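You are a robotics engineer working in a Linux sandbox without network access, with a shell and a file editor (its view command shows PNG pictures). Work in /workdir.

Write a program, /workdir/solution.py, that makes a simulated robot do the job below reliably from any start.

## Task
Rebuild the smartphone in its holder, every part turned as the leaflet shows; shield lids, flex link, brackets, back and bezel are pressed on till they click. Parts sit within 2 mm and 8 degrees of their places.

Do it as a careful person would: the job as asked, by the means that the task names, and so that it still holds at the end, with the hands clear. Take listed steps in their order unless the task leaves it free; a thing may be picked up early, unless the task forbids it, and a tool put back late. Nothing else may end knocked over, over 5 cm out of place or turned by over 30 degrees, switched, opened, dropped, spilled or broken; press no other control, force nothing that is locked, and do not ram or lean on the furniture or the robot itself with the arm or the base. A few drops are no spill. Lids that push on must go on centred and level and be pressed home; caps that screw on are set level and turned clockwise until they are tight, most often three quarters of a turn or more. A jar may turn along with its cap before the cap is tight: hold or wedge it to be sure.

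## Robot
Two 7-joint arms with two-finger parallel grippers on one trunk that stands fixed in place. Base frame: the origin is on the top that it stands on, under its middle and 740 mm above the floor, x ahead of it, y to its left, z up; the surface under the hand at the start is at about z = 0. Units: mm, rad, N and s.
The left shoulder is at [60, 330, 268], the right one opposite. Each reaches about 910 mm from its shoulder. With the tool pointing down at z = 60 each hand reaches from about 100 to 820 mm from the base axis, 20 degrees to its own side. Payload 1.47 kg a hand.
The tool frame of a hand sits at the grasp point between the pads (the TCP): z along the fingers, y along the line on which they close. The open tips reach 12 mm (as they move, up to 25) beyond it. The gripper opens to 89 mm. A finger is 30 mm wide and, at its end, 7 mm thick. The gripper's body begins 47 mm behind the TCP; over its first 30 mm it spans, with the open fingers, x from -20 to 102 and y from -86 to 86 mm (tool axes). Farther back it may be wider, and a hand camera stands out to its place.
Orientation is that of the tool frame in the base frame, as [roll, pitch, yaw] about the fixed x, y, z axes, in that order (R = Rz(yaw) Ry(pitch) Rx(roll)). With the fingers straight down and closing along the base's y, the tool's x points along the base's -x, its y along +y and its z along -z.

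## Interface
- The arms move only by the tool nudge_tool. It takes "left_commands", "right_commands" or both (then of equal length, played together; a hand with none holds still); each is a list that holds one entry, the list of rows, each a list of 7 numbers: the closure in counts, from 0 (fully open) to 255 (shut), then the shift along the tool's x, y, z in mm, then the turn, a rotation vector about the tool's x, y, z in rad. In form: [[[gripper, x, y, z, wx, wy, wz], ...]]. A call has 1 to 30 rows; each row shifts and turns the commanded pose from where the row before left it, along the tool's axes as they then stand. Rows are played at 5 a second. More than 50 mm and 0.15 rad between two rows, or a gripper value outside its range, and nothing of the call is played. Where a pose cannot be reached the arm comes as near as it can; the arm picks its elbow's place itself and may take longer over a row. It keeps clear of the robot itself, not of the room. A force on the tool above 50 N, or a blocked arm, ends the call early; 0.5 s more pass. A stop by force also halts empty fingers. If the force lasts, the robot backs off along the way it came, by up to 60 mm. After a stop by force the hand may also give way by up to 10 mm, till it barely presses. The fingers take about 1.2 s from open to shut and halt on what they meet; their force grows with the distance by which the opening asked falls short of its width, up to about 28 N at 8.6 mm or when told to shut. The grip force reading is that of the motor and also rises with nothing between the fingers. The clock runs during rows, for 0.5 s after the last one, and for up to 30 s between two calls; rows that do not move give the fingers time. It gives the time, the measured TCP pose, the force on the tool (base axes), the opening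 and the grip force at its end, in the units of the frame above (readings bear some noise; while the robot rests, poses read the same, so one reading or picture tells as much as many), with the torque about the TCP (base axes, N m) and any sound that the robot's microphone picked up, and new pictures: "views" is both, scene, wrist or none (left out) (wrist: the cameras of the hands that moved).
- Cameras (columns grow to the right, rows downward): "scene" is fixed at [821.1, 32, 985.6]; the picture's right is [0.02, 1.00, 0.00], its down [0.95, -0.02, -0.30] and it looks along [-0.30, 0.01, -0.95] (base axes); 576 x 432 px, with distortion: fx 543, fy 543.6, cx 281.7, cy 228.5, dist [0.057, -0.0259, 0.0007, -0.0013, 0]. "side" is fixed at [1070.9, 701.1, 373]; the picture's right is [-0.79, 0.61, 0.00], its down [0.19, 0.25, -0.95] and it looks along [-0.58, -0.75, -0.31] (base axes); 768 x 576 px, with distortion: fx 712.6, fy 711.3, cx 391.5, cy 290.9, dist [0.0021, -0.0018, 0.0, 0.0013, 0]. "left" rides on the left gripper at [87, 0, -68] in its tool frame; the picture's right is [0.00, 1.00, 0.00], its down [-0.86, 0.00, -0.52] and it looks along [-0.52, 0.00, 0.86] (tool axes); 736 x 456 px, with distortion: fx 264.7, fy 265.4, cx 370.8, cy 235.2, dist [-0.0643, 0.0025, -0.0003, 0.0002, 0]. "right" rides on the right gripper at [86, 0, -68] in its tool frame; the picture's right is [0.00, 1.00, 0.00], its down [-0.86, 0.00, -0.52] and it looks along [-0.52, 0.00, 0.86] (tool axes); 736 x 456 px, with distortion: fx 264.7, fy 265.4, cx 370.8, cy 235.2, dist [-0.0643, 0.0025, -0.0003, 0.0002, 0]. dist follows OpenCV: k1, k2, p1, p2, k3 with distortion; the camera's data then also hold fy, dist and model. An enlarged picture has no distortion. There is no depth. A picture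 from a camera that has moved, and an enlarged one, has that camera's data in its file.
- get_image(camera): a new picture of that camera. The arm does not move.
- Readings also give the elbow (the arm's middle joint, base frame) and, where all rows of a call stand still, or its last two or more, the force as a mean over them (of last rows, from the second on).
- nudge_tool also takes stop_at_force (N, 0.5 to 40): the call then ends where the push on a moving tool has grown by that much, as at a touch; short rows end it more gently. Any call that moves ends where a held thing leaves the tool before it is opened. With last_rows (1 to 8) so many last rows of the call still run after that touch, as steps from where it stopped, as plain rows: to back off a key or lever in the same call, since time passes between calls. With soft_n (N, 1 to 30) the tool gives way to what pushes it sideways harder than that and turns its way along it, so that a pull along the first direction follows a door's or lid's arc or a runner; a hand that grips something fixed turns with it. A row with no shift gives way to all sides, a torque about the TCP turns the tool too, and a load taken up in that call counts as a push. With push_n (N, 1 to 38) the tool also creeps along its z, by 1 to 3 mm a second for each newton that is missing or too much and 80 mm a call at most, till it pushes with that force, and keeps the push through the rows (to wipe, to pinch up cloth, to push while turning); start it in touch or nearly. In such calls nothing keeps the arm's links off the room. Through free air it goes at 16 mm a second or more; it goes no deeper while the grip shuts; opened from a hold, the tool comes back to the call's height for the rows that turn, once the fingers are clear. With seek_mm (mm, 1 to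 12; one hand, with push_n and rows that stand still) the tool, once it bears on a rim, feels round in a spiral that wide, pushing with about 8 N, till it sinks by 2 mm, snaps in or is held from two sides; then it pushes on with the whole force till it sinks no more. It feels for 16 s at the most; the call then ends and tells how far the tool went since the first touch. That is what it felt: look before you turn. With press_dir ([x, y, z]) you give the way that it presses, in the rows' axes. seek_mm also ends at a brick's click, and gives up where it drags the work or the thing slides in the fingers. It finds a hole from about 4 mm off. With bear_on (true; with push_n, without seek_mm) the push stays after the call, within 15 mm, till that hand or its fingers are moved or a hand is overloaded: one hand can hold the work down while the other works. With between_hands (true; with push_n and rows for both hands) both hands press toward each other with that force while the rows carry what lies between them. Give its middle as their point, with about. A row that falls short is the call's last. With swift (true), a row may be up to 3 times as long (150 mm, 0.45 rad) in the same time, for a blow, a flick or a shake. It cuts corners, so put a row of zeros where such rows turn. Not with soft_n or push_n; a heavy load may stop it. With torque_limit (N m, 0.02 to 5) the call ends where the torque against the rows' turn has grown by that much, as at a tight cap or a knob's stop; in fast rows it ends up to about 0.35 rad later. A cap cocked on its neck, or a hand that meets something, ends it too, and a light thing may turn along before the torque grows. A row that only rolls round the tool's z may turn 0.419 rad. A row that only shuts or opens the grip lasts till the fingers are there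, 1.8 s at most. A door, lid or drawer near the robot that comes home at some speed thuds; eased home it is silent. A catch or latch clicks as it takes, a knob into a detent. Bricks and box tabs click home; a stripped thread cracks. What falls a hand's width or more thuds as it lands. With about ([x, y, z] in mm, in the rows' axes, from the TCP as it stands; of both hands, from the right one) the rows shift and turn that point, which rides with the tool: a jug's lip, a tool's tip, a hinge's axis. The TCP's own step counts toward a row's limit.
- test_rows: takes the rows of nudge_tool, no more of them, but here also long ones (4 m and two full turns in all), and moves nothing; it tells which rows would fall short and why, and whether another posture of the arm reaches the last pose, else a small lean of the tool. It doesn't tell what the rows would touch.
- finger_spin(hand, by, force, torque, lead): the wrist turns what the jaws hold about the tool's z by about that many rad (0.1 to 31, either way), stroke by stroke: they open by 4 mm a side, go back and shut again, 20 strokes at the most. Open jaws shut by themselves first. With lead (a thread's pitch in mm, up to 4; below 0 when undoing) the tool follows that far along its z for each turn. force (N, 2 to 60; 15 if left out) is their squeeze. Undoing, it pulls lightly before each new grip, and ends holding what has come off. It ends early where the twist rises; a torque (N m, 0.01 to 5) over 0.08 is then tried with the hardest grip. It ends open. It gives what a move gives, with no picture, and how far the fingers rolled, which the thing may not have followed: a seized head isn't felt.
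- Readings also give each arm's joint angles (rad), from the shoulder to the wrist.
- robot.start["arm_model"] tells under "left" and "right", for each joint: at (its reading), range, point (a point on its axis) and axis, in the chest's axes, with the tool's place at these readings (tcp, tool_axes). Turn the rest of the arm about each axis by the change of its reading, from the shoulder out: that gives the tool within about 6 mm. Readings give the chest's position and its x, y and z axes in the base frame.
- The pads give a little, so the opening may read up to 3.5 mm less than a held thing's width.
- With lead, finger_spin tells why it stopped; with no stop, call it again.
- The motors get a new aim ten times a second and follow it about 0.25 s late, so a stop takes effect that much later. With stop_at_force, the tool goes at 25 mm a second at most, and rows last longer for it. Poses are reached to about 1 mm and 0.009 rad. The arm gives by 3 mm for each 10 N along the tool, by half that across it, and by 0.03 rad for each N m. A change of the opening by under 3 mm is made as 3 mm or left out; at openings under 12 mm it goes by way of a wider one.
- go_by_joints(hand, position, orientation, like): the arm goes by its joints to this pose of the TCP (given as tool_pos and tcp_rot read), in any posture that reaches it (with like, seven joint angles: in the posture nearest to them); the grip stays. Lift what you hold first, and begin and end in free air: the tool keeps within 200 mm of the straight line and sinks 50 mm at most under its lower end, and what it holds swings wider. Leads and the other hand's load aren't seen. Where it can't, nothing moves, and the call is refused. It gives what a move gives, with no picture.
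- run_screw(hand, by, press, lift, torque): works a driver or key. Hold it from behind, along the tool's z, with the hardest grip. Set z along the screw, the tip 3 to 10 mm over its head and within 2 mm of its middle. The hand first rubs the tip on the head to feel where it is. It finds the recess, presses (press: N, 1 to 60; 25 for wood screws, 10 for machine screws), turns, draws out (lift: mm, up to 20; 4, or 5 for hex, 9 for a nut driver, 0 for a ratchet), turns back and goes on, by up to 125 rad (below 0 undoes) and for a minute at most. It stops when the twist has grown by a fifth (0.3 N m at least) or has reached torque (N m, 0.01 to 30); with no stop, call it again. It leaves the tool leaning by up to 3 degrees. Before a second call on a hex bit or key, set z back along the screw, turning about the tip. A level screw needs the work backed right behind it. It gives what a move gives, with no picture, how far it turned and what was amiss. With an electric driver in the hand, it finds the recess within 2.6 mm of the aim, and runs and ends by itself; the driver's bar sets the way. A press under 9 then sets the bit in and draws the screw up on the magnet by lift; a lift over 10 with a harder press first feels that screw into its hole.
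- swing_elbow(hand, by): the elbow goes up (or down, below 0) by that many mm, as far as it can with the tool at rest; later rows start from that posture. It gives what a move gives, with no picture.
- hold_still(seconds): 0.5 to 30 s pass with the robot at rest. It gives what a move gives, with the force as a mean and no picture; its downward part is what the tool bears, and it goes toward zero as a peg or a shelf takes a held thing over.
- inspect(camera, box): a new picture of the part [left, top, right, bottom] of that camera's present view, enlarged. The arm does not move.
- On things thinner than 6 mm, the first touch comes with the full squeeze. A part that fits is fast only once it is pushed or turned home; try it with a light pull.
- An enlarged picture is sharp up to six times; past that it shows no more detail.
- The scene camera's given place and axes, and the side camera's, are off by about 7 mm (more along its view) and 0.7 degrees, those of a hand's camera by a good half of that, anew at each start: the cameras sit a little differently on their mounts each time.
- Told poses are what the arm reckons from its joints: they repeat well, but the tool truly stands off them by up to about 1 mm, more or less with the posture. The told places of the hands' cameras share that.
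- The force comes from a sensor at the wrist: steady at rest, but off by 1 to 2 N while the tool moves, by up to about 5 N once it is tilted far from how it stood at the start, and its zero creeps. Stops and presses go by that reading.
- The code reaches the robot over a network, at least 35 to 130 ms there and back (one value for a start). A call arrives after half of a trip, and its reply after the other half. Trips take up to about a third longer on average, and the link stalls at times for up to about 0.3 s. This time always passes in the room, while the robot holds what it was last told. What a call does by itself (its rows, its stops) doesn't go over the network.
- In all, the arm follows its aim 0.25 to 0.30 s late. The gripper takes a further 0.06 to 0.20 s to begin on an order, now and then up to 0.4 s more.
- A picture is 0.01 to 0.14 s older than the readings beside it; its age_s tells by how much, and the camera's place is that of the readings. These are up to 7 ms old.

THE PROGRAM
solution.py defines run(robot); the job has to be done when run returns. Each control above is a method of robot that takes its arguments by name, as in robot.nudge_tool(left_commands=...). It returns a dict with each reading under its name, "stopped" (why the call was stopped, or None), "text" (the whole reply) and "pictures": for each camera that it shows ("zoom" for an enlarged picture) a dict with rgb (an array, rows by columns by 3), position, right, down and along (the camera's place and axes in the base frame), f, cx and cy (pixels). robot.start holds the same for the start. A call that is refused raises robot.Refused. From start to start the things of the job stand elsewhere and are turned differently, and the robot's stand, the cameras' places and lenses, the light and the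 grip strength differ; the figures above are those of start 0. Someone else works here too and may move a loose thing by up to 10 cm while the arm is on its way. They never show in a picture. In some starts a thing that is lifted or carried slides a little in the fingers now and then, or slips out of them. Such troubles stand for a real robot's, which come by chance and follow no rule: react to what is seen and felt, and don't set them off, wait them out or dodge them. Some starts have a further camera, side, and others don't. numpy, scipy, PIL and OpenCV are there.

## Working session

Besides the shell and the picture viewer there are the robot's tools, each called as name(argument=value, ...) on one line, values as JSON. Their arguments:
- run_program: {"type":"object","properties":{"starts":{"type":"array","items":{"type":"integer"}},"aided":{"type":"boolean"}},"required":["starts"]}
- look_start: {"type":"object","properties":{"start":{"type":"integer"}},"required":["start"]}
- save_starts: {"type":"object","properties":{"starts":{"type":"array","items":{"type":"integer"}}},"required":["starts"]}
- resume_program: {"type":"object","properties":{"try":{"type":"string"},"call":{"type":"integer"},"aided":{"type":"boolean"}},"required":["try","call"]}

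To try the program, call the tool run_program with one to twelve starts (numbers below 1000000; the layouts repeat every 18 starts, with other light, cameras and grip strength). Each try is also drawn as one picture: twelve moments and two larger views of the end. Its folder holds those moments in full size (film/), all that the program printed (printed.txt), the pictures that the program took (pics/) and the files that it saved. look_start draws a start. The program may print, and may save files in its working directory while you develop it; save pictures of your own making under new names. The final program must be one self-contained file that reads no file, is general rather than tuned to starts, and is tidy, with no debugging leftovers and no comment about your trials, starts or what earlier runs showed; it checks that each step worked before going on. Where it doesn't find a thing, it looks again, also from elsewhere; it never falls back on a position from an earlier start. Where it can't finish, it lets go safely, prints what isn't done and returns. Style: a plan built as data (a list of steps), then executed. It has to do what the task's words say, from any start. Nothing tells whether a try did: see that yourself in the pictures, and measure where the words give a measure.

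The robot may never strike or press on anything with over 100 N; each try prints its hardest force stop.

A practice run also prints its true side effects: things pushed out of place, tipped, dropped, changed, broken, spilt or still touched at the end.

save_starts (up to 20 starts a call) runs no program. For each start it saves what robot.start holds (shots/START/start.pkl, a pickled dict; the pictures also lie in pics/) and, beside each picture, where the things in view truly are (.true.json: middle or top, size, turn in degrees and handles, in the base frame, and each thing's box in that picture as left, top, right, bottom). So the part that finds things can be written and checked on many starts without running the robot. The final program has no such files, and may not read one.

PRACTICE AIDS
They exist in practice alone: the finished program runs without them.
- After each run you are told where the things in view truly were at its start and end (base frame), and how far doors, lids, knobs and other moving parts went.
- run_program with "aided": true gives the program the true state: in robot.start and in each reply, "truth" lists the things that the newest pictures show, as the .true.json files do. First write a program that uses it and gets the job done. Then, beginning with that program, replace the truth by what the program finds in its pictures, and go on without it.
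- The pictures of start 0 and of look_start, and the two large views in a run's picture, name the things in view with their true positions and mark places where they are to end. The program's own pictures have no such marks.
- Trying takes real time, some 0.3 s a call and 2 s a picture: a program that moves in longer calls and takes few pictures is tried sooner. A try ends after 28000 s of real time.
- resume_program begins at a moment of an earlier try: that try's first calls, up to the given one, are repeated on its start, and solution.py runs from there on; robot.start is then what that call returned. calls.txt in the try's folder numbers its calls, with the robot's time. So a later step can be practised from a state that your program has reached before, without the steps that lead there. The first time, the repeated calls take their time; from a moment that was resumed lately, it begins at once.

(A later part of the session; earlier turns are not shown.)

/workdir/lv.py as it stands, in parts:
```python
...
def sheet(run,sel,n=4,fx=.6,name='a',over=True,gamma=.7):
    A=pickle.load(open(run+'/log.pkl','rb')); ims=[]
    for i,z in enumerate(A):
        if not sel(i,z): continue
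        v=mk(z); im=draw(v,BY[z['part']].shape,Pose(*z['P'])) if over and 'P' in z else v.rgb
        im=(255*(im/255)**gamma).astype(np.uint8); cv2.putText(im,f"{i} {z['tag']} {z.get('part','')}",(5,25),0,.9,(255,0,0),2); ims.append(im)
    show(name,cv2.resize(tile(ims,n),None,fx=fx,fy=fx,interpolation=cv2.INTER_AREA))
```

```bash
cd /workdir; cat src/d_0kin.py src/d_arm.py
```

```text
# ---------------------------------------------------------------- an arm's joints
# Links are stood in for by balls (x, y, z, radius): the left upper arm from its shoulder, the hand from the TCP.

UPPER_ARM = np.array([(0, -45, z, 68) for z in range(0, 151, 25)] + [(0, 0, z, 55) for z in range(100, 301, 25)])
HAND = np.array([*((x, y, z, radius) for x, z, radius in ((0, -55, 22), (78, -72, 26)) for y in (-30, 0, 30)),
                 (0, -20, -105, 40), (0, 20, -105, 40), (0, 0, -160, 48), (0, 0, -235, 60)])
WRIST_RADIUS = 65.0


class Chain:
    """The kinematics of one arm, from the robot's own description of it."""

    def __init__(self, start, side):
        model, chest = start["arm_model"][side], Pose(start["chest position"], np.transpose(start["chest axes"]))
        self.points, self.axes = chest(model["point"]), unit(np.array(model["axis"]) @ chest.R.T)
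        self.at, self.limits = np.array(model["at"]), np.array(model["range"])
        self.rest = chest @ Pose(model["tcp"], Rotation.from_matrix(np.transpose(model["tool_axes"])).as_matrix())
        self.shoulder, self.sign = self.points[1], np.sign(self.points[1][1])

    def shifts(self, joints):
        """How each link has moved from where the description has it."""
        turns = [turn(axis * angle) for axis, angle in zip(self.axes, joints - self.at)]
        return [*itertools.accumulate((Pose(p - R @ p, R) for p, R in zip(self.points, turns)), Pose.__matmul__)]

    def tool(self, joints):
        return self.shifts(joints)[-1] @ self.rest

    def balls(self, joints):
        """The middles and radii of the balls that stand in for the upper arm, the wrist and the hand."""
        shifts = self.shifts(joints)
        upper = Pose(self.shoulder, turn(self.axes[0] * joints[0]) @ turn(joints[1] * Y) * (1, self.sign, 1))
        middles = upper(UPPER_ARM[:, :3]), shifts[4](self.points[5]), (shifts[-1] @ self.rest)(HAND[:, :3])
        return np.vstack(middles), np.r_[UPPER_ARM[:, 3], WRIST_RADIUS, HAND[:, 3]]

    def room(self, joints, obstacle):
        middles, radii = self.balls(joints)
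        return np.min(obstacle.distance(middles) - radii)

    def under_wrist(self, joints):
        return self.shifts(joints)[4](self.points[5])[2] - WRIST_RADIUS

    def solve(self, tool, swivel):
        """The joint angles for a tool pose with the third joint at swivel, or None; at 0 the elbow is up."""
        dx, dy, _ = tool.p - self.shoulder
        bearing = np.arctan2(dy, dx)
        joints = np.array([-self.sign * bearing - 0.7 * swivel, 0.4, swivel, 1.8, 0, 0.9,
                           self.sign * wrap(heading(tool) - bearing - np.pi)])
        for _ in range(20):
            shifts = self.shifts(joints)
            now = shifts[-1] @ self.rest
            error = np.r_[tool.p - now.p, 300 * rotvec_of(tool.R @ now.R.T)]
            if np.abs(error).max() < 0.5:
                joints = wrap(joints)
                spare = np.minimum(joints - self.limits[:, 0], self.limits[:, 1] - joints)
                return joints if spare.min() > 0.1 else None
            axes = np.array([s.R @ axis for s, axis in zip(shifts, self.axes)])
            levers = now.p - [s(point) for s, point in zip(shifts, self.points)]
            J = np.hstack([np.cross(axes, levers), 300 * axes]).T * (np.arange(7) != 2)
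            step = np.linalg.solve(J.T @ J + 30 * np.eye(7), J.T @ error)
            joints = joints + step / max(1, np.abs(step).max() / 0.5)
        return None


# ---------------------------------------------------------------- an arm and its hand

DOWN = np.diag([-1.0, 1.0, -1.0])
FULL_WIDTH, WRIST_LENGTH, REACH = 88.8, 247.0, 705.0
ANGLE_STEP = np.radians(0.5)
SWIVELS = (0, -0.3, -0.6, 0.3, -0.9, 0.6, -1.2)
SAFE_HEIGHT, SAFE_ROOM = 52.0, 18.0


def tip_length(width):
    """How far the finger tips reach beyond the TCP; the fingers swing on 55 mm links."""
    return np.sqrt(55 ** 2 - (width / 2 - 8.94) ** 2) - 30.04


def upright(x, y, z, yaw, pitch=0.0):
    """A tool pose with the fingers down; at yaw 0 the camera is on the robot's side, and pitch lowers it."""
    return Pose((x, y, z), turn(yaw * Z) @ DOWN @ turn(-pitch * Y))


def heading(tool):
    return np.arctan2(-tool.R[0, 1], tool.R[1, 1])


def lowest(tool):
    """The height of the hand's lowest point."""
    return min(tool([(-16, 0, 25), (16, 0, 25)])[:, 2].min(), np.min(tool(HAND[:, :3])[:, 2] - HAND[:, 3]))


def raised(tool):
    """The pose, lifted where needed to clear everything on the table."""
    return tool.moved(max(0, SAFE_HEIGHT - lowest(tool)) * Z)


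def finger_blocks(tool, width):
    tip = tip_length(width)
    return [block(tool, (-x, s * (width / 2 + y0), tip - z0), (x, s * (width / 2 + y1), tip - z1))
            for s in SIGNS for x, y0, y1, z0, z1 in ((15, 0, 7, 0, 45), (8, 7, 13, 7.5, 45), (12, 0, 28, 40, 70))]


def finger_soles(width, spread_by=0.0):
    """Points on the lower faces of the fingers and their ribs (tool axes), swept as they open by spread_by."""
    faces = [(16, 0, 7, 0), (8, 7, 13, 7.5), (16, 0, 7, 8), (16, 0, 7, 16)]
    return np.array([(x, s * (width / 2 + y), tip_length(width) - up)
                     for s in SIGNS for half, near, far, up in faces for x in np.linspace(-half, half, 21)
                     for y in np.linspace(near, far + spread_by / 2, 6 if up < 8 else 2)])


def nearest_on(line, pose):
    """The pose on a chain of rows that is nearest to the given one."""
    between = [a.moved(t * (b.p - a.p), t * rotvec_of(b.R @ a.R.T))
               for a, b in zip(line, line[1:]) for t in np.linspace(0, 1, 41)]
    return min(between, key=lambda q: np.linalg.norm(q.p - pose.p) + 30 * np.linalg.norm(q.R - pose.R))


class Arm:
    """One arm: keeps the commanded pose, plans its moves, and takes pictures with the hand's camera."""

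    def __init__(self, robot, side):
        self.robot, self.side, self.reply = robot, side, robot.start
        self.chain = Chain(robot.start, side)
        self.shoulder, self.sign = self.chain.shoulder, self.chain.sign
        self.aim, self.closure, self.heard = self.pose, 0, False
        self.lens = robot.start["pictures"][side]
        axes = Rotation.from_matrix(np.column_stack([self.lens[k] for k in ("right", "down", "along")]))
        self.camera = self.pose.inv @ Pose(self.lens["position"], axes.as_matrix())
        self.zoom, self.tip_error = 1.0, 0.0
        self.leaflet = None

    def read(self, name):
        return np.array(self.reply[f"{self.side}_{name}"], float)

    @property
    def pose(self):
        return Pose(self.read("tool_pos"), Rotation.from_euler("xyz", self.read("tcp_rot")).as_matrix())

    @property
    def width(self):
        return float(self.read("width"))

    @property
    def holding(self):
        return self.read("grip_force") > 6 and self.width > 2

    @property
    def tip_height(self):
        return self.pose((0, 0, tip_length(self.width) + self.tip_error))[2]

    def outward(self, place):
        """The yaw at which the last joint is in the middle of its range, with the camera on the far side."""
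        return np.arctan2(*(place - self.shoulder)[1::-1]) + np.pi

    def stretch(self, tool):
        """By how many mm a tool pose lies beyond the arm's reach."""
        return np.linalg.norm(tool((0, 0, -WRIST_LENGTH)) - self.shoulder) - REACH

    def crowding(self, joints):
        """A cost for coming near the leaflet."""
        return (max(0, SAFE_ROOM - self.chain.room(joints, self.leaflet)) / 10) ** 2 if self.leaflet else 0.0

    def postures(self, tool):
        """The joint angles that reach a tool pose on the arm's own side of the table, each after its cost."""
        stretch = self.stretch(tool)
        for swivel in SWIVELS if stretch < 0 and tool.p[1] * self.sign > -220 else ():
            joints = self.chain.solve(tool, swivel)
            if joints is not None and self.chain.under_wrist(joints) > SAFE_HEIGHT:
                yield (self.crowding(joints) + 0.3 * abs(swivel) + max(0, abs(joints[6]) - 2.1) ** 2
                       + max(0, stretch + 60) / 100), joints

    def strain(self, tool):
        """The cost of the best posture for a tool pose; it is infinite out of reach."""
        best = np.inf
        for cost, joints in self.postures(tool):
            best = min(best, cost)
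            if not self.crowding(joints):
                break
        return best

    def route(self, start, end):
        """The cost and the stops of a way between two postures that neither sags nor brushes the leaflet."""
        floor = min(SAFE_HEIGHT, *(lowest(self.chain.tool(q)) for q in (start, end))) - 4
        back, middle = np.array([0, -0.12, 0, 0, 0, 0.12, 0]), (start + end) / 2
        shoulder_first = np.r_[end[0], start[1:]]
        found = []
        for vias in ([], [middle + back], [middle + 2 * back], [middle + 3.5 * back],
                     [start + 3 * back, end + 3 * back], [shoulder_first + back]):
            stops = [start, *vias, end]
            line = [a + t * (b - a) for a, b in zip(stops, stops[1:]) for t in np.arange(1, 11) / 10]
            sag = max(0, floor - min(min(lowest(self.chain.tool(q)), self.chain.under_wrist(q)) for q in line))
            found.append((max(map(self.crowding, line)) + sag + 0.2 * len(vias), stops[1:]))
            if found[-1][0] <= self.crowding(end) + 0.4:
                break
        return min(found, key=lambda item: item[0])

    def jump(self, goal, low):
        """Go by the joints to the goal, in a posture that also suits the pose low that is to follow."""
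        start, ways = self.read("joint angles"), []
        for cost, joints in sorted(self.postures(low), key=lambda item: item[0]):
            end = self.chain.solve(goal, joints[2])
            if end is not None and (len(ways) < 2 or cost < min(way[0] for way in ways)):
                detour, stops = self.route(start, end)
                ways.append((cost + detour, stops))
        for _, stops in sorted(ways, key=lambda way: way[0]):
            if _ > 1.5: log('   jump cost', round(_, 1), stops, goal.p)  # DEV
            try:
                for joints in stops:
                    tool = goal if joints is stops[-1] else self.chain.tool(joints)
                    self.note(self.robot.go_by_joints(
                        hand=self.side, position=tool.p.tolist(), like=joints.tolist(),
                        orientation=Rotation.from_matrix(tool.R).as_euler("xyz").tolist()))
                    self.aim = self.pose if self.reply["stopped"] else tool
                    if self.reply["stopped"]:
                        return False
                if np.abs(self.read("joint angles") - joints).max() > 0.25: log('   posture off', self.read("joint angles"), joints)  # DEV
                return True
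            except self.robot.Refused:
                log('   refused', sys.exc_info()[1], start, stops)  # DEV
                continue
        raise Setback(f"the {self.side} arm has no way there")

    def travel(self, goal, low=None):
        """Go up to a height that clears everything, across, and down to the goal."""
        start, end = raised(self.aim), raised(goal)
        if np.linalg.norm(end.p - start.p) < 45 and np.linalg.norm(end.R - start.R) < 0.3:
            arrived = self.go(start, end, goal, still=2)
        else:
            arrived = ((start.p[2] - self.aim.p[2] < 1 or self.go(start, still=0))
                       and self.jump(end, low or goal) and self.go(goal, still=2))
        if not arrived:
            raise Setback(f"the {self.side} arm was stopped: {self.reply['stopped']}")

    def note(self, reply):
        self.reply = reply
        self.heard |= "snap" in reply["text"]
        odd(reply)  # DEV

    def play(self, poses=(), still=1, **options):
        """Go through the poses, one row each, and rest; tells whether all rows were played."""
        poses = [*poses] or [self.aim]
        poses += poses[-1:] * still
        for i in range(0, len(poses), 30):
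            rows, line = [], [self.aim, *poses[i:i + 30]]
            for pose in poses[i:i + 30]:
                step, self.aim = self.aim.inv @ pose, pose
                rows.append([self.closure, *step.p.tolist(), *rotvec_of(step.R).tolist()])
            self.note(self.robot.nudge_tool(**{f"{self.side}_commands": [rows]}, **options))
            if self.reply["stopped"]:
                self.aim = self.pose if "now the measured" in self.reply["text"] else nearest_on(line, self.pose)
                return False
        return True

    def go(self, *goals, stride=30.0, still=1, **options):
        """Go in straight lines through the goals."""
        poses = []
        for start, goal in zip((self.aim, *goals), goals):
            shift, rotvec = goal.p - start.p, rotvec_of(goal.R @ start.R.T)
            count = np.ceil(max(np.linalg.norm(shift) / stride, np.linalg.norm(rotvec) / 0.14) - 1e-6)
            poses += [start.moved(t * shift, t * rotvec) for t in np.arange(1, count + 1) / max(count, 1)]
        return self.play(poses, still, **options)

    def rise(self, by):
        return self.go(self.aim.moved(by * Z), still=2)

    def feel(self, by, force=2.5, stride=2.0):
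        """Go down till something is met, and stay in touch with it; tells whether anything was."""
        if self.go(self.aim.moved(-by * Z), stride=stride, still=0, stop_at_force=force):
            return False
        self.rise(-1)
        return True

    def set_opening(self, width):
        """Takes effect with the next rows."""
        self.closure = int(np.clip(round(255 * (1 - width / FULL_WIDTH)), 0, 255))

    def grip(self, width):
        """Move the fingers to an opening and let them come to rest."""
        self.set_opening(width)
        self.play(still=0)
        self.play(still=2)

    def viewpoint(self, target, yaw, distance, slant, pitch=0.0):
        """A tool pose within reach whose camera sees the target, slant rad ahead of straight down."""
        tool = upright(0, 0, 0, yaw, pitch)
        sight = turn(yaw * Z) @ (np.sin(slant), 0, -np.cos(slant))
        tool = raised(tool.moved(target - distance * sight - (tool @ self.camera).p))
        while self.stretch(tool) > -15:
            tool = tool.moved(5 * unit((self.shoulder - tool.p) * (1, 1, 0)))
        return tool

    def face(self, target, yaws, distance, slant, pitch=0.0):
        """Go to a viewpoint at the first of the yaws that comes easily."""
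        tools = [self.viewpoint(target, yaw, distance, slant, pitch) for yaw in yaws]
        self.travel(tools[np.argmin([self.strain(tool) + 0.25 * rank for rank, tool in enumerate(tools)])])

    def look(self, points, margin=10.0):
        """An enlarged picture of the room around the points."""
        q = (self.pose @ self.camera).inv(np.atleast_2d(points))
        pixels = (self.lens["cx"], self.lens["cy"]) + self.lens["f"] * q[:, :2] / np.maximum(q[:, 2:], 10)
        size = np.array(self.lens["rgb"].shape[1::-1])
        need = np.ptp(pixels, axis=0) + 2 * margin * self.lens["f"] / max(q[:, 2].min(), 10)
        half = size / 2 * np.clip(np.max(need / size), 1 / 6, 1)
        middle = np.clip((pixels.min(0) + pixels.max(0)) / 2, half, size - half)
        box = [int(round(v)) for v in (*(middle - half), *(middle + half))]
        picture = self.robot.inspect(camera=self.side, box=box)["pictures"]["zoom"]
        return View(picture, self.pose, self.camera, self.zoom, finger_blocks(self.pose, self.width))

    def look_at(self, shape, pose, margin=12.0):
        return self.look(shape.bounds(pose).corners(), margin)
```

```bash
cd /workdir; cat src/e_sight.py; cat b.sh x_base.py x_drop.py x_cfg.py x_resume.py mkres.py lv.py dv.py
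```

```text
# ---------------------------------------------------------------- finding things in pictures

def edge_field(image, floor):
    """The direction of the edges at each pixel, as the doubled angle's cosine and sine; faint ones count for less."""
    gx, gy = (cv2.Sobel(image, cv2.CV_32F, *d, scale=1 / 8) for d in ((1, 0), (0, 1)))
    tensor = cv2.GaussianBlur(np.dstack([np.sum(gy * gy - gx * gx, 2), -np.sum(2 * gx * gy, 2)]), (0, 0), 0.6)
    return tensor / (np.linalg.norm(tensor, axis=2, keepdims=True) + floor)


def doubled(direction):
    angle = 2 * np.arctan2(direction[..., 1], direction[..., 0])
    return np.stack([np.cos(angle), np.sin(angle)], -1)


class Plan:
    """A piece of a view, redrawn as seen from above on the level of its middle."""

    def __init__(self, view, middle, half, pitch):
        self.view, self.middle, self.pitch = view, np.array(middle, float), pitch
        self.count = (np.broadcast_to(half, 2) / pitch).astype(int)
        x, y = np.meshgrid(*((np.arange(-2 * n, 2 * n + 2) - 0.5) * pitch / 2 for n in self.count))
        pixels = view.project(self.middle + np.dstack([x, y, 0 * x]))
        image = cv2.resize(np.sqrt(view.sample(pixels) + 10), None, fx=0.5, fy=0.5, interpolation=cv2.INTER_AREA)
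        self.image = cv2.GaussianBlur(image, (0, 0), 0.6)
        self.seen = view.inside(pixels[::2, ::2]) & ~view.hidden(pixels[::2, ::2])
        self.field = edge_field(self.image, 0.06) * self.seen[..., None]

    def place(self, cell):
        return self.middle + np.array([*(cell - self.count) * self.pitch, 0])

    def match(self, shape, pose):
        """How well the edges of the shape, turned and raised as in pose, suit each place of the plan."""
        pose = pose.moved((self.middle - pose(shape.middle)) * (1, 1, 0))
        eye = self.view.pose.p
        index, points, _ = shape.contour(pose.inv(eye))
        ends = [pose(points + t * shape.along[index]) for t in (0, 0.1)]
        a, b = (eye + (e - eye) * (self.middle[2] - eye[2]) / (e[:, 2:] - eye[2]) for e in ends)
        cells = np.round((a - self.middle)[:, :2] / self.pitch).astype(int)
        half = np.abs(cells).max(0)
        kernel = np.zeros((2 * half[1] + 1, 2 * half[0] + 1, 2), np.float32)
        np.add.at(kernel, tuple((cells + half).T[::-1]), doubled(b - a) / len(a))
        padded = cv2.copyMakeBorder(self.field, half[1], half[1], half[0], half[0], cv2.BORDER_CONSTANT)
        return cv2.matchTemplate(padded, kernel, cv2.TM_CCORR), pose

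    def search(self, shape, poses, keep=2):
        """The best matches among the poses, each shifted anywhere in the plan, as (score, pose)."""
        found = []
        for pose in poses:
            scores, pose = self.match(shape, pose)
            for _ in range(keep):
                _, score, _, cell = cv2.minMaxLoc(scores)
                found.append((score, pose.moved(self.place(cell) - self.middle)))
                cv2.circle(scores, cell, 5, -1, -1)
        return sorted(found, key=lambda item: -item[0])

    def shows(self, colour):
        return np.sum(likeness(colour, self.image[self.seen] ** 2 - 10) > 0.5) > 10

    def spots(self):
        """Places where edges of several directions lie close together, as round a small thing."""
        field = edge_field(self.image, 0.4) * self.seen[..., None]
        mass = cv2.GaussianBlur(np.linalg.norm(field, axis=2), (0, 0), 6.5)
        mass -= np.linalg.norm(cv2.GaussianBlur(field, (0, 0), 6.5), axis=2)
        peaks = (mass > 0.1) & (mass == cv2.dilate(mass, np.ones((9, 9))))
        return [self.place(cell[::-1]) for cell in np.argwhere(peaks)]

    def bare(self, step):
        """Places on the bare mat, each with its distance from the nearest edge of anything."""
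        mat = likeness("white", self.image.reshape(-1, 3) ** 2 - 10).reshape(self.seen.shape) > 0.4
        plain = mat & self.seen & (np.linalg.norm(edge_field(self.image, 0.4), axis=2) < 0.15)
        room = cv2.distanceTransform(np.pad(plain, 1).astype(np.uint8), cv2.DIST_L2, 5)[1:-1, 1:-1] * self.pitch
        cells = step * np.argwhere(room[::step, ::step] > 18)
        return [(self.place(cell[::-1]), room[tuple(cell)]) for cell in cells]

    def clutter(self, own):
        """A map (0 or 1) of the things with sharp edges, other than the block own; shadows are too soft to count."""
        eye, corners = self.view.pose.p, own.corners()
        shadow = eye + (corners - eye) * (self.middle[2] - eye[2]) / (corners[:, 2:] - eye[2])
        outline = cv2.convexHull(np.round((shadow - self.middle)[:, :2] / self.pitch + self.count).astype(np.int32))
        fine, coarse = (cv2.GaussianBlur(self.image.mean(2), (0, 0), mm / self.pitch) for mm in (0.4, 1))
        edges = ((np.abs(fine - coarse) > 0.16) & self.seen).astype(np.uint8)
        cv2.fillConvexPoly(edges, outline, 0)
        cv2.polylines(edges, [outline], True, 0, int(6 / self.pitch))
        edges = cv2.morphologyEx(edges, cv2.MORPH_OPEN, np.ones((2, 2)))
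        return cv2.morphologyEx(edges, cv2.MORPH_CLOSE, np.ones((int(7 / self.pitch) + 1,) * 2))

    def sample(self, chart, points):
        cells = np.round((points - self.middle)[:, :2] / self.pitch + self.count).astype(int)
        return chart[tuple(np.clip(cells, 0, 2 * self.count).T[::-1])]


@dataclass(eq=False)
class Sighting:
    """Where a part seems to lie, and how well (0 to 1) the pictures bear that out."""
    part: Part
    pose: Pose
    score: float

    @property
    def middle(self):
        return self.pose(self.part.shape.middle)

    def covers(self, place):
        return self.part.shape.bounds(self.pose).distance((*place[:2], self.middle[2])) < 2

    def rivals(self, other):
        return apart(self.middle, other.middle) < 7 or self.covers(other.middle) or other.covers(self.middle)


def sort_out(sightings):
    """The best sighting of each part, with no two of them in one place."""
    chosen = {}
    for sighting in sorted(sightings, key=lambda s: -s.score):
        if sighting.part not in chosen and not any(map(sighting.rivals, chosen.values())):
            chosen[sighting.part] = sighting
    return chosen


def attitudes(part, step, leans):
    """The turns in which a part may lie, tipped by each of the leans."""
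    axes = {1: (X, Y, -X, -Y), 2: (X, Y), 4: (X,)}[part.turns]
    for lean in leans:
        level = lean in (0, np.pi)
        for axis in axes[:1] if level else axes:
            for yaw in spread(2 * np.pi / (part.turns if level else 1), step):
                yield turn(yaw * Z) @ turn(lean * axis)


def best_depth(views, shape, pose, blocks):
    """Slide a pose along the first view's line of sight to where the other views see it too."""
    sight = views[0].pose.p - pose(shape.middle)
    poses = [pose.moved(sight * rise / sight[2]) for rise in np.arange(-14, 14.1, 0.7)]

    def support(view, q):
        index, points, _ = shape.contour(pose.inv(view.pose.p))
        a, b = (view.project(q(points + t * shape.along[index])) for t in (0, 0.1))
        field = cv2.remap(view.field, a[None].astype(np.float32), None, cv2.INTER_LINEAR)[0]
        return np.mean(np.sum(field * doubled(b - a), 1))

    return max(poses, key=lambda q: sum(support(view, q) for view in views[1:]))


def recognise(views, part, middle, half, leans=(0,), blocks=(), tries=2):
    """The best sightings of a part whose middle lies within half of the given one."""
    shape = part.shape
    pitch = float(np.clip(shape.radius / 28, 0.4, 2))
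    plan = Plan(views[0], middle + shape.size[2] / 2 * Z, np.add(half, shape.radius), pitch)
    if not all(plan.shows(piece.colour) for piece in shape.pieces[:1 if any(leans) else 3] if piece.colour):
        return []
    turns = attitudes(part, min(2.6 * pitch / shape.radius, 0.2), leans)
    matches = plan.search(shape, [Pose(middle - R @ shape.middle, R) for R in turns])
    matches = [(score * colour_score(views[:1], shape, pose), pose) for score, pose in matches[:15 * tries]]
    starts, found = [], []
    for score, pose in sorted(matches, key=lambda item: -item[0]):
        if score > 0.15 and len(starts) < tries and all(
                np.linalg.norm(pose.p - q.p) + shape.radius * np.linalg.norm(pose.R - q.R) > 8 * pitch for q in starts):
            starts.append(pose)
    for pose in starts:
        lean = 0.2 if any(leans) else 0.005
        pose = best_depth(views, shape, pose, blocks) if views[1:] else pose
        pose, score = fit(views, shape, pose, (3, 3, 3, lean, lean, 0.2), blocks=blocks)
        found.append(Sighting(part, pose, score * colour_score(views, shape, pose, blocks) ** 0.7))
    return sorted(found, key=lambda sighting: -sighting.score)


def search_near(view, shape, pose, within, pitch=0.4):
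    """The pose, shifted sideways by up to within to where the view shows the shape best."""
    level = pose(shape.middle) + shape.size[2] / 2 * Z
    return Plan(view, level, shape.radius + within, pitch).search(shape, [pose], 1)[0]


def find_sheet(view):
    """The leaflet, which leans back between the robot and the mat."""
    shifts = np.array([(x, y, 0) for x in range(220, 400, 6) for y in range(-360, 361, 6)])
    found = []
    for yaw in np.arange(-0.3, 0.31, 0.025):
        pose = flat(0, 0, 0, yaw) @ SHEET_LEAN
        a, b = (view.project(pose(SHEET.point + t * SHEET.along) + shifts[:, None]) for t in (0, 1))
        field = cv2.remap(view.field, a.astype(np.float32), None, cv2.INTER_LINEAR)
        scores = np.sum(field * doubled(b - a), 2).mean(1)
        found.append((scores.max(), pose.moved(shifts[scores.argmax()])))
    return fit([view], SHEET, max(found, key=lambda item: item[0])[1], (10, 10, 3, 0.01, 0.01, 0.05))


def find_frame_near(view, guess, riders=()):
    """The frame's pose as one view has it, whose camera may be a centimetre off its told place."""
    found = [Plan(view, guess.p + dz * Z, 130, 1.0).search(HOLDER, [guess.moved(dz * Z)], 1)[0]
             for dz in range(-12, 13, 3)]
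    tries = sorted(found, key=lambda item: -item[0])[:3]
    return max((fit([view], FRAME, pose, (5, 5, 5, 0.02, 0.02, 0.05), (8, 5, 3, 2, 1.5), riders=riders)
                for _, pose in tries), key=lambda item: item[1])


def solve_camera(arm, frame, edges):
    """Set where the hand's camera truly sits from views of the frame's edges; gives the frame's pose."""
    def misses(x):
        for e in edges:
            e.view.correct(arm.camera @ Pose(x[6:9], turn(x[9:12])), 1 + x[12])
        return np.concatenate([e.misses(frame.moved(x[:3] + own, x[3:6]))
                               for e, own in zip(edges, x[13:].reshape(-1, 3))])

    x = np.zeros(13 + 3 * len(edges))
    for scale in (5, 2, 0.5, 0.3):
        x = solve(misses, x, np.concatenate([e.weight * e.trust for e in edges]),
                  lambda y: np.r_[y[6:9] / 10, y[12] / 0.003, y[13:] / 0.1], scale)
    arm.camera, arm.zoom = arm.camera @ Pose(x[6:9], turn(x[9:12])), 1 + x[12]
    return frame.moved(x[:3], x[3:6])
cd /workdir; cat x_base.py $* > tmp/x.py; sh build.sh tmp/x.py; python -c "import solution"


import pickle,time,sys,re
np.set_printoptions(precision=2,suppress=True,linewidth=200)
def fmt(p): return f'{p.p} {np.degrees(rotvec_of(p.R)).round(1)}'
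LOG=[]
def log(*a): print(*[re.sub(r'array\(|np.float64\(','(',str(x)) for x in a],flush=True)
def keep(tag,v,**k):
    LOG.append(dict(tag=tag,rgb=cv2.imencode('.jpg',np.clip(v.rgb,0,255).astype(np.uint8),[1,95])[1],pose=(v.pose.p,v.pose.R),f=v.f,centre=v.centre,tool=(v.tool.p,v.tool.R),blocks=[(b.pose.p,b.pose.R,b.half) for b in v.blocks],**{n:(x.p,x.R) if isinstance(x,Pose) else x for n,x in k.items()}))
    if tag not in('zoom',): print(f'[{len(LOG)-1}]',end='')
SEEN=set()
def odd(r):
    for l in r['text'].split('\n'):
        if not re.match(r'(t:|left_|right_|chest|truth|(left|right) joints allow)',l) and 'changed by as much as was asked' not in l:
            k=re.sub(r'[-\d.]+','#',l)
            if k not in SEEN or re.search('heard|leant|left the tool|stopped|short',l): SEEN.add(k); print('      TEXT',r.get('t'),l[:300])
SNAPS=[]
def pp(p): return (p.p.tolist(),p.R.tolist())
def snap(f):
    b,s=f.bench,f.stock; t=max(a.reply.get('t',0) for a in b.arms)
    SNAPS.append(dict(t=t,part=f.part.name,arm=b.arm.side,arms=[(pp(a.camera),float(a.zoom),float(a.tip_error),pp(b.frames[a])) for a in b.arms],leaf=(pp(b.arm.leaflet.pose),b.arm.leaflet.half.tolist()),
      seated=[p.name for p in b.seated],leads=[(l.part.name,pp(l.pose),float(l.score)) for l in s.leads],stands={p.name:pp(q) for p,q in s.stands.items()},bare=[(p.tolist(),float(r)) for p,r in s.bare]))
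    return t
real_run=run
def run(robot):
    t0=time.time(); c0=time.process_time()
    try: real_run(robot)
    finally: pickle.dump(LOG,open('log.pkl','wb')); pickle.dump(SNAPS,open('snaps.pkl','wb')); print('real',round(time.time()-t0),'cpu',round(time.process_time()-c0))

# practice only: let go of parts on the way, to exercise the recovery
RNG=None; DROPS={}
_carry=Fitter.carry
def carry(self,goal,low):
    global RNG
    arm=self.arm
    if RNG is None: RNG=np.random.default_rng(int(abs(arm.robot.start['left_tool_pos'][0]*1000+arm.robot.start['right_tool_pos'][1]*77+arm.camera.p[0]*1e4))+SEED)
    if self.bench.on_holder(goal.p) and not DROPS.get(self.part) and RNG.random()<RATE:
        DROPS[self.part]=1
        a,b=raised(arm.aim),raised(goal); t=RNG.uniform(.35,1.0); d=unit(b.p-a.p)
        mid=a.moved(t*(b.p-a.p)-20*d,t*rotvec_of(b.R@a.R.T))
        if arm.strain(mid)<5:
            _carry(self,mid,mid); c=arm.closure
            arm.set_opening(min(FULL_WIDTH,arm.width+5)); arm.go(mid.moved(30*d),stride=15,still=2)
            pose=arm.pose@self.held
            self.stock.expect(self.part,flat(*pose.p[:2],self.bench.frame.p[2] if self.bench.on_holder(pose.p,-20) else self.bench.mat,pose.yaw))
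            log('DROP',self.part.name,round(t,2),self.bench.frame.inv(pose.p))
            raise Setback('dropped for practice')
    _carry(self,goal,low)
Fitter.carry=carry

FROM,TO='battery','battery'

MODEL={'left': {'at': [0.64438, -0.42377, -0.2995, 2.29511, -0.12776, 1.25559, -2.73144], 'range': [[-3.05433, 3.05433], [-2.02458, 2.05949], [-3.05433, 3.05433], [-0.05236, 3.15905], [-3.05433, 3.05433], [-1.65806, 3.10669], [-3.05433, 3.05433]], 'point': [[60.0, 330.0, 0.0], [60.0, 330.0, 0.0], [-36.3, 402.4, 267.1], [9.5, 387.3, 287.7], [334.0, 257.1, 254.8], [334.0, 257.1, 254.8], [403.7, 226.8, 157.8]], 'axis': [[0.0, 0.0, -1.0], [0.6007, 0.7994, 0.0], [0.3288, -0.247, -0.9115], [0.3591, 0.9254, -0.1213], [-0.8721, 0.379, 0.3097], [0.3985, 0.9172, -0.0001], [-0.0003, 0.0003, 1.0]], 'slides': [False, False, False, False, False, False, False], 'tcp': [403.8, 226.7, 8.0], 'tool_axes': [[-1.0, -0.0003, -0.0003], [-0.0003, 1.0, -0.0003], [0.0003, -0.0003, -1.0]]}, 'right': {'at': [1.43658, -0.44, -0.89797, 2.20034, -0.35954, 1.24704, -2.43526], 'range': [[-3.05433, 3.05433], [-2.02458, 2.05949], [-3.05433, 3.05433], [-0.05236, 3.15905], [-3.05433, 3.05433], [-1.65806, 3.10669], [-3.05433, 3.05433]], 'point': [[60.0, -330.0, 0.0], [60.0, -330.0, 0.0], [43.3, -453.7, 265.1], [87.9, -429.8, 279.1], [370.1, -224.7, 238.9], [370.1, -224.7, 238.9], [428.0, -175.4, 141.9]], 'axis': [[0.0, 0.0, 1.0], [-0.991, 0.1339, 0.0], [-0.057, -0.4221, 0.9048], [-0.5228, 0.7847, 0.3331], [0.7211, 0.6155, -0.3181], [-0.6494, 0.7605, -0.0006], [0.0003, -0.0005, -1.0]], 'slides': [False, False, False, False, False, False, False], 'tcp': [428.0, -175.5, -7.9], 'tool_axes': [[-1.0, -0.0005, -0.0003], [-0.0005, 1.0, -0.0005], [0.0003, -0.0005, -1.0]]}}

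class Proxy:
    def __init__(s,r):
        s.r=r; s.start=dict(r.start); s.start.setdefault('arm_model',MODEL)
        s.start['pictures']={h:r.get_image(camera=h)['pictures'][h] for h in('left','right')}
    def __getattr__(s,n): return getattr(s.r,n)
_plan=make_plan
def make_plan(bench,stock):
    by={p.name:p for p in PARTS}
    for a,(cam,zoom,tip,fr) in zip(bench.arms,S['arms']):
        a.camera,a.zoom,a.tip_error=Pose(*cam),zoom,tip; bench.frames[a]=Pose(*fr); a.leaflet=Block(Pose(*S['leaf'][0]),np.array(S['leaf'][1]))
        if a.side==S['arm']: bench.arm=a
    bench.seated=[by[n] for n in S['seated']]
    stock.leads=[Sighting(by[n],Pose(*p),sc) for n,p,sc in S['leads']]; stock.stands={by[n]:Pose(*p) for n,p in S['stands'].items()}; stock.bare=[(np.array(p),r) for p,r in S['bare']]
    plan=_plan(bench,stock); names=[s[0] for s in plan]
    return [s for s in plan[names.index('fit the '+S['part']):names.index('fit the '+TO)+1] if s[0][8:] not in S['seated']]
_run=run
def run(robot): _run(Proxy(robot))
# mkres.py RUN TIME TO [extra files]: builds solution.py to resume at the attempt that began at TIME; prints the call number
import sys,pickle,os
run,t,to=sys.argv[1],float(sys.argv[2]),sys.argv[3]
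S=min(pickle.load(open(f'runs/{run}/snaps.pkl','rb')),key=lambda s:abs(s['t']-t))
n=max(int(l.split()[0]) for l in open(f'runs/{run}/calls.txt') if l[0].isdigit() and float(l.split()[1])<=S['t']+.06 and 'inspect' not in l)
open('tmp/x_state.py','w').write(f'\nS={S!r}\nTO={to!r}\n')
os.system('sh b.sh tmp/x_state.py x_resume.py '+' '.join(sys.argv[4:])); print(S['part'],S['t'],'call',n)
from dv import *
import sys
BY={p.name:p for p in PARTS}
def mk(z):
    v=View.__new__(View); v.pose=Pose(*z['pose']); v.f=z['f']; v.centre=z['centre']; v.rgb=(z['rgb'] if z['rgb'].ndim==3 else cv2.imdecode(z['rgb'],1)).astype(np.float32); v.size=np.array(v.rgb.shape[1::-1]); v.blocks=[Block(Pose(p,R),h) for p,R,h in z.get('blocks',[])]; v.tool=Pose(*z['tool']); return v
def sheet(run,sel,n=4,fx=.6,name='a',over=True,gamma=.7):
    A=pickle.load(open(run+'/log.pkl','rb')); ims=[]
    for i,z in enumerate(A):
        if not sel(i,z): continue
        v=mk(z); im=draw(v,BY[z['part']].shape,Pose(*z['P'])) if over and 'P' in z else v.rgb
        im=(255*(im/255)**gamma).astype(np.uint8); cv2.putText(im,f"{i} {z['tag']} {z.get('part','')}",(5,25),0,.9,(255,0,0),2); ims.append(im)
    show(name,cv2.resize(tile(ims,n),None,fx=fx,fy=fx,interpolation=cv2.INTER_AREA))
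from core import *
import pickle
from dev import show,tile,grid
def ortho(v,pose,ext,res,z=0):
    u=np.arange(ext[0],ext[1],res)+res/2; w=np.arange(ext[3],ext[2],-res)-res/2
    U,V=np.meshgrid(u,w); return np.clip(v.sample(v.project(pose(np.dstack([U,V,U*0+z])))),0,255).astype(np.uint8)
def draw(v,shape,pose,blocks=(),k=1,crop=None):
    im=cv2.resize(np.clip(v.rgb,0,255).astype(np.uint8),None,fx=k,fy=k,interpolation=cv2.INTER_CUBIC)
    e=find_edges(v,shape,pose,2,blocks); uv=v.project(pose(e.points))
    for q,m,w in zip(uv,e.misses(pose),e.weight):
        cv2.circle(im,tuple(np.round(((q+.5)*k-.5)*16).astype(int)),16,(0,255,0) if abs(m)<1.1 and w>.3 else (255,0,255),-1,cv2.LINE_AA,4)
    if crop and len(uv):
        lo=np.maximum((uv.min(0)*k-crop).astype(int),0); hi=(uv.max(0)*k+crop).astype(int); im=im[lo[1]:hi[1],lo[0]:hi[0]]
    return im
CAL={h:(Pose(p,R),z) for h,(p,R,z) in pickle.load(open('tmp/cal0.pkl','rb')).items()}
def views0(tag,low=None):
    A=pickle.load(open('runs/007_start0/log.pkl','rb'))
    if low: A+=[z for z in pickle.load(open('runs/008_start0/log.pkl','rb')) if z['tag']==low]
    return [View(z,*CAL[z['hand']]) for z in A if z['tag'] in (tag,low)]
```

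```bash
cd /workdir; cat runs/031_start19/printed.txt | cut -c1-260; ls runs/031_start19; tail -30 runs/031_start19/calls.txt | cut -c1-200
```

```text
== battery 1074.0
      TEXT 1075.8 hardest press of base, trunk or arm so far: 57 N
      TEXT 1075.8 stops so far: 2
[0][1]  close battery [499.6  -6.6  33. ] [('battery', ([500.29,  -8.4 ,  32.32]), 0, (0.78))]
   frame [-0.13 -0.34  0.06] 0.06 0.89
  slide [-2.09 -0.3   1.41] [-0.1  0.2  1. ] [-2.  -1.1  4.6]
  slid [-0.4 -0.1  3.7] None
   frame [0.2  0.21 0.08] 0.02 0.82
[2]  seat battery [-0.12  0.75  0.15] [-0.   1.7  0. ] 0.76 0.59
The phone is rebuilt.
real 36 cpu 1
calls.txt
film
film.png
log.pkl
pics
printed.txt
snaps.pkl
solution.py
798 1065.5 s nudge_tool
799 1066.7 s nudge_tool
800 1067.9 s nudge_tool
801 1067.9 s inspect
802 1068.7 s nudge_tool
803 1070.4 s go_by_joints
804 1071.8 s nudge_tool
805 1073.0 s nudge_tool
806 1074.0 s nudge_tool
807 1074.0 s get_image
808 1074.1 s get_image
809 1075.8 s nudge_tool
810 1077.4 s go_by_joints
811 1079.0 s nudge_tool
812 1079.0 s inspect
813 1081.2 s go_by_joints
814 1082.3 s nudge_tool
815 1082.4 s inspect
816 1084.4 s go_by_joints
817 1085.6 s nudge_tool
818 1088.0 s nudge_tool
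819 1089.2 s nudge_tool
820 1090.4 s nudge_tool
821 1095.0 s nudge_tool
822 1096.2 s nudge_tool
823 1097.4 s nudge_tool
824 1098.6 s nudge_tool
825 1098.7 s inspect
826 1101.7 s go_by_joints
827 1102.9 s nudge_tool
```

```bash
cd /workdir; python -c "
from lv import *
sheet('runs/031_start19',lambda i,z:True,n=2,fx=.9)
"
```

```text
(no output)
```

View /workdir/tmp/a.png

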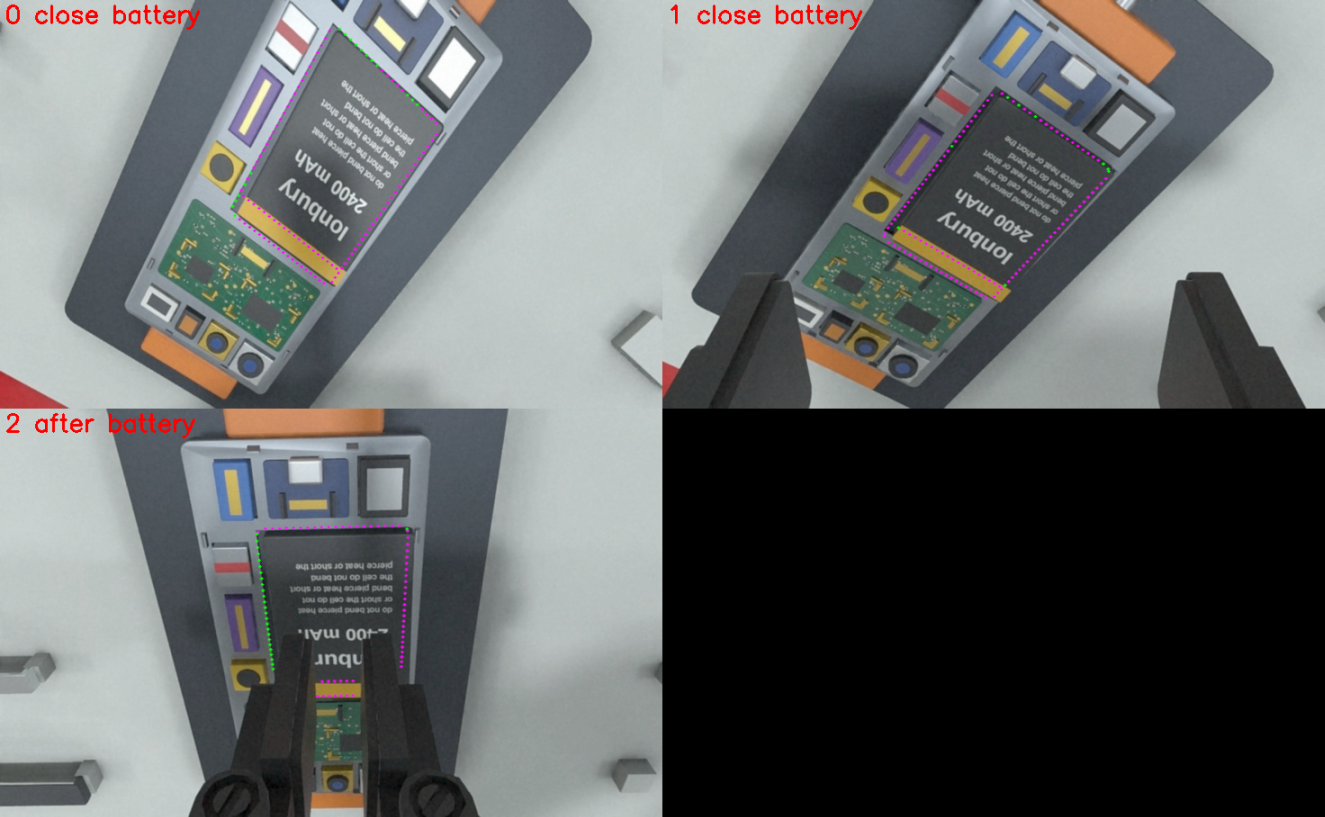

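```bash
cd /workdir; awk '/== battery/{f=1} f' runs/029_start19/printed.txt | cut -c1-220 | head -70
```

```text
== battery 1043.6
[171][172]  close battery [ 565.11 -270.07   15.27] [('battery', ([ 565.01, -270.22,   15.99]), 0, (0.91))]
 choose right cost 5.5 5.5 w 42 tool [ 0.    0.   25.12] [ 127.3 -127.3   -0. ] seat True lift 3.5 4.7 pitch 0.0
[173][174]  refit [ 0.26 -0.08 -0.  ] 0.93
  touch True 0.18 [-0.1  1.   2.5]
  depth error -0.4
[175]  refit [-0.05 -0.03 -0.  ] 0.97
  shut 42.0 17.4 [0.5 0.3 0.1]
[176]  held [-0.02  0.25  0.01] [-0.18  0.22 -0.09] 0.97 42.0
      TEXT 1070.4 stopped (right hand): the held thing left the tool; the commanded pose is now the measured one
SETBACK the right arm was stopped: stopped (right hand): the held thing left the tool; the commanded pose is now the measured one
== battery 1074.0
[177][178]  close battery [499.6   -6.57  33.06] [('battery', ([500.57,  -8.51,  32.25]), 0, (0.85))]
 choose right cost 8.87 5.51 w 42 tool [-0.   -1.5  25.12] [ 127.3 -127.3   -0. ] seat True lift 3.5 4.7 pitch 0.0
[179][180]  refit [-0.53 -0.04  0.  ] 0.72
  above wanted 1.9
SETBACK the fingers met something
== battery 1093.3
[181][182]  close battery [500.57  -8.51  32.25] [('battery', ([500.22,  -8.41,  32.2 ]), 0, (0.84))]
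 choose right cost 11.51 6.5 w 60 tool [ 0.    0.   22.27] [180.  -0.   0.] seat True lift 4.5 5.7 pitch 0.0
[183][184]  refit [ 0.33 -1.13 -0.  ] 0.82
  above wanted 1.2
SETBACK the fingers met something
== battery 1111.9
[185][186]  close battery [500.22  -8.41  32.2 ] [('battery', ([500.64,  -8.31,  32.68]), 0, (0.84))]
 choose right cost 11.98 5.5 w 42 tool [ 0.    0.   25.12] [ 127.3 -127.3   -0. ] seat True lift 3.5 4.7 pitch 0.0
[187][188]  refit [-0.14 -0.3  -0.  ] 0.73
  above wanted 1.27
SETBACK the fingers met something
== battery 1131.1
[189][190]  close battery [500.64  -8.31  32.68] [('battery', ([500.27,  -8.34,  32.3 ]), 0, (0.7))]
[191]  close battery [500.64  -8.31  32.68] [('battery', ([500.47,  -8.41,  32.96]), 0, (0.7))]
 choose right cost 14.03 6.5 w 60 tool [ 0.    0.   22.27] [180.  -0.   0.] seat True lift 4.5 5.7 pitch 0.0
[192][193]  refit [ 0.24  0.   -0.  ] 0.74
  above wanted 1.24
SETBACK the fingers met something
== battery 1155.1
[194][195]  close battery [500.47  -8.41  32.96] [('battery', ([500.11,  -8.7 ,  31.97]), 0, (0.84))]
 choose right cost 17.42 5.51 w 42 tool [-0.   -1.5  25.12] [ 127.3 -127.3   -0. ] seat True lift 3.5 4.7 pitch 0.0
[196][197]  refit [-0.28  0.26  0.  ] 0.74
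  above wanted 1.98
SETBACK the fingers met something
== battery 1173.9
[198][199]  close battery [500.11  -8.7   31.97] [('battery', ([500.52,  -8.4 ,  32.49]), 0, (0.84))]
 choose right cost 18.91 6.5 w 60 tool [ 0.    0.   22.27] [180.  -0.   0.] seat True lift 4.5 5.7 pitch 0.0
[200][201]  refit [ 0.15 -0.47  0.  ] 0.78
  above wanted 1.11
SETBACK the fingers met something
== battery 1192.0
[202][203]  close battery [500.52  -8.4   32.49] [('battery', ([500.27,  -8.55,  32.34]), 0, (0.84))]
 choose right cost 20.68 5.5 w 42 tool [ 0.    0.   25.12] [ 127.3 -127.3   -0. ] seat True lift 3.5 4.7 pitch 0.0
[204][205]  refit [ 0.   -0.02 -0.  ] 0.75
  above wanted 1.61
SETBACK the fingers met something
== battery 1210.5
[206][207]  close battery [500.27  -8.55  32.34] [('battery', ([500.38,  -8.5 ,  32.26]), 0, (0.84))]
 choose right cost 23.35 6.5 w 60 tool [ 0.    0.   22.27] [180.  -0.   0.] seat True lift 4.5 5.7 pitch 0.0
[208][209]  refit [ 0.19 -0.77 -0.  ] 0.82
  above wanted 1.35
SETBACK the fingers met something
== battery 1230.2
[210][211]  close battery [500.38  -8.5   32.26] [('battery', ([500.45,  -8.74,  32.08]), 0, (0.89))]
 choose right cost 25.14 5.5 w 42 tool [ 0.    0.   25.12] [ 127.3 -127.3   -0. ] seat True lift 3.5 4.7 pitch 0.0
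[212][213]  refit [-0.55  0.14  0.  ] 0.74
  above wanted 1.76
SETBACK the fingers met something
== battery 1249.1
[214][215]  close battery [500.45  -8.74  32.08] [('battery', ([500.28,  -8.63,  32.12]), 0, (0.84))]
 choose right cost 27.61 6.5 w 60 tool [ 0.    0.   22.27] [180.  -0.   0.] seat True lift 4.5 5.7 pitch 0.0
[216][217]  refit [ 0.18 -0.58 -0.  ] 0.79
```

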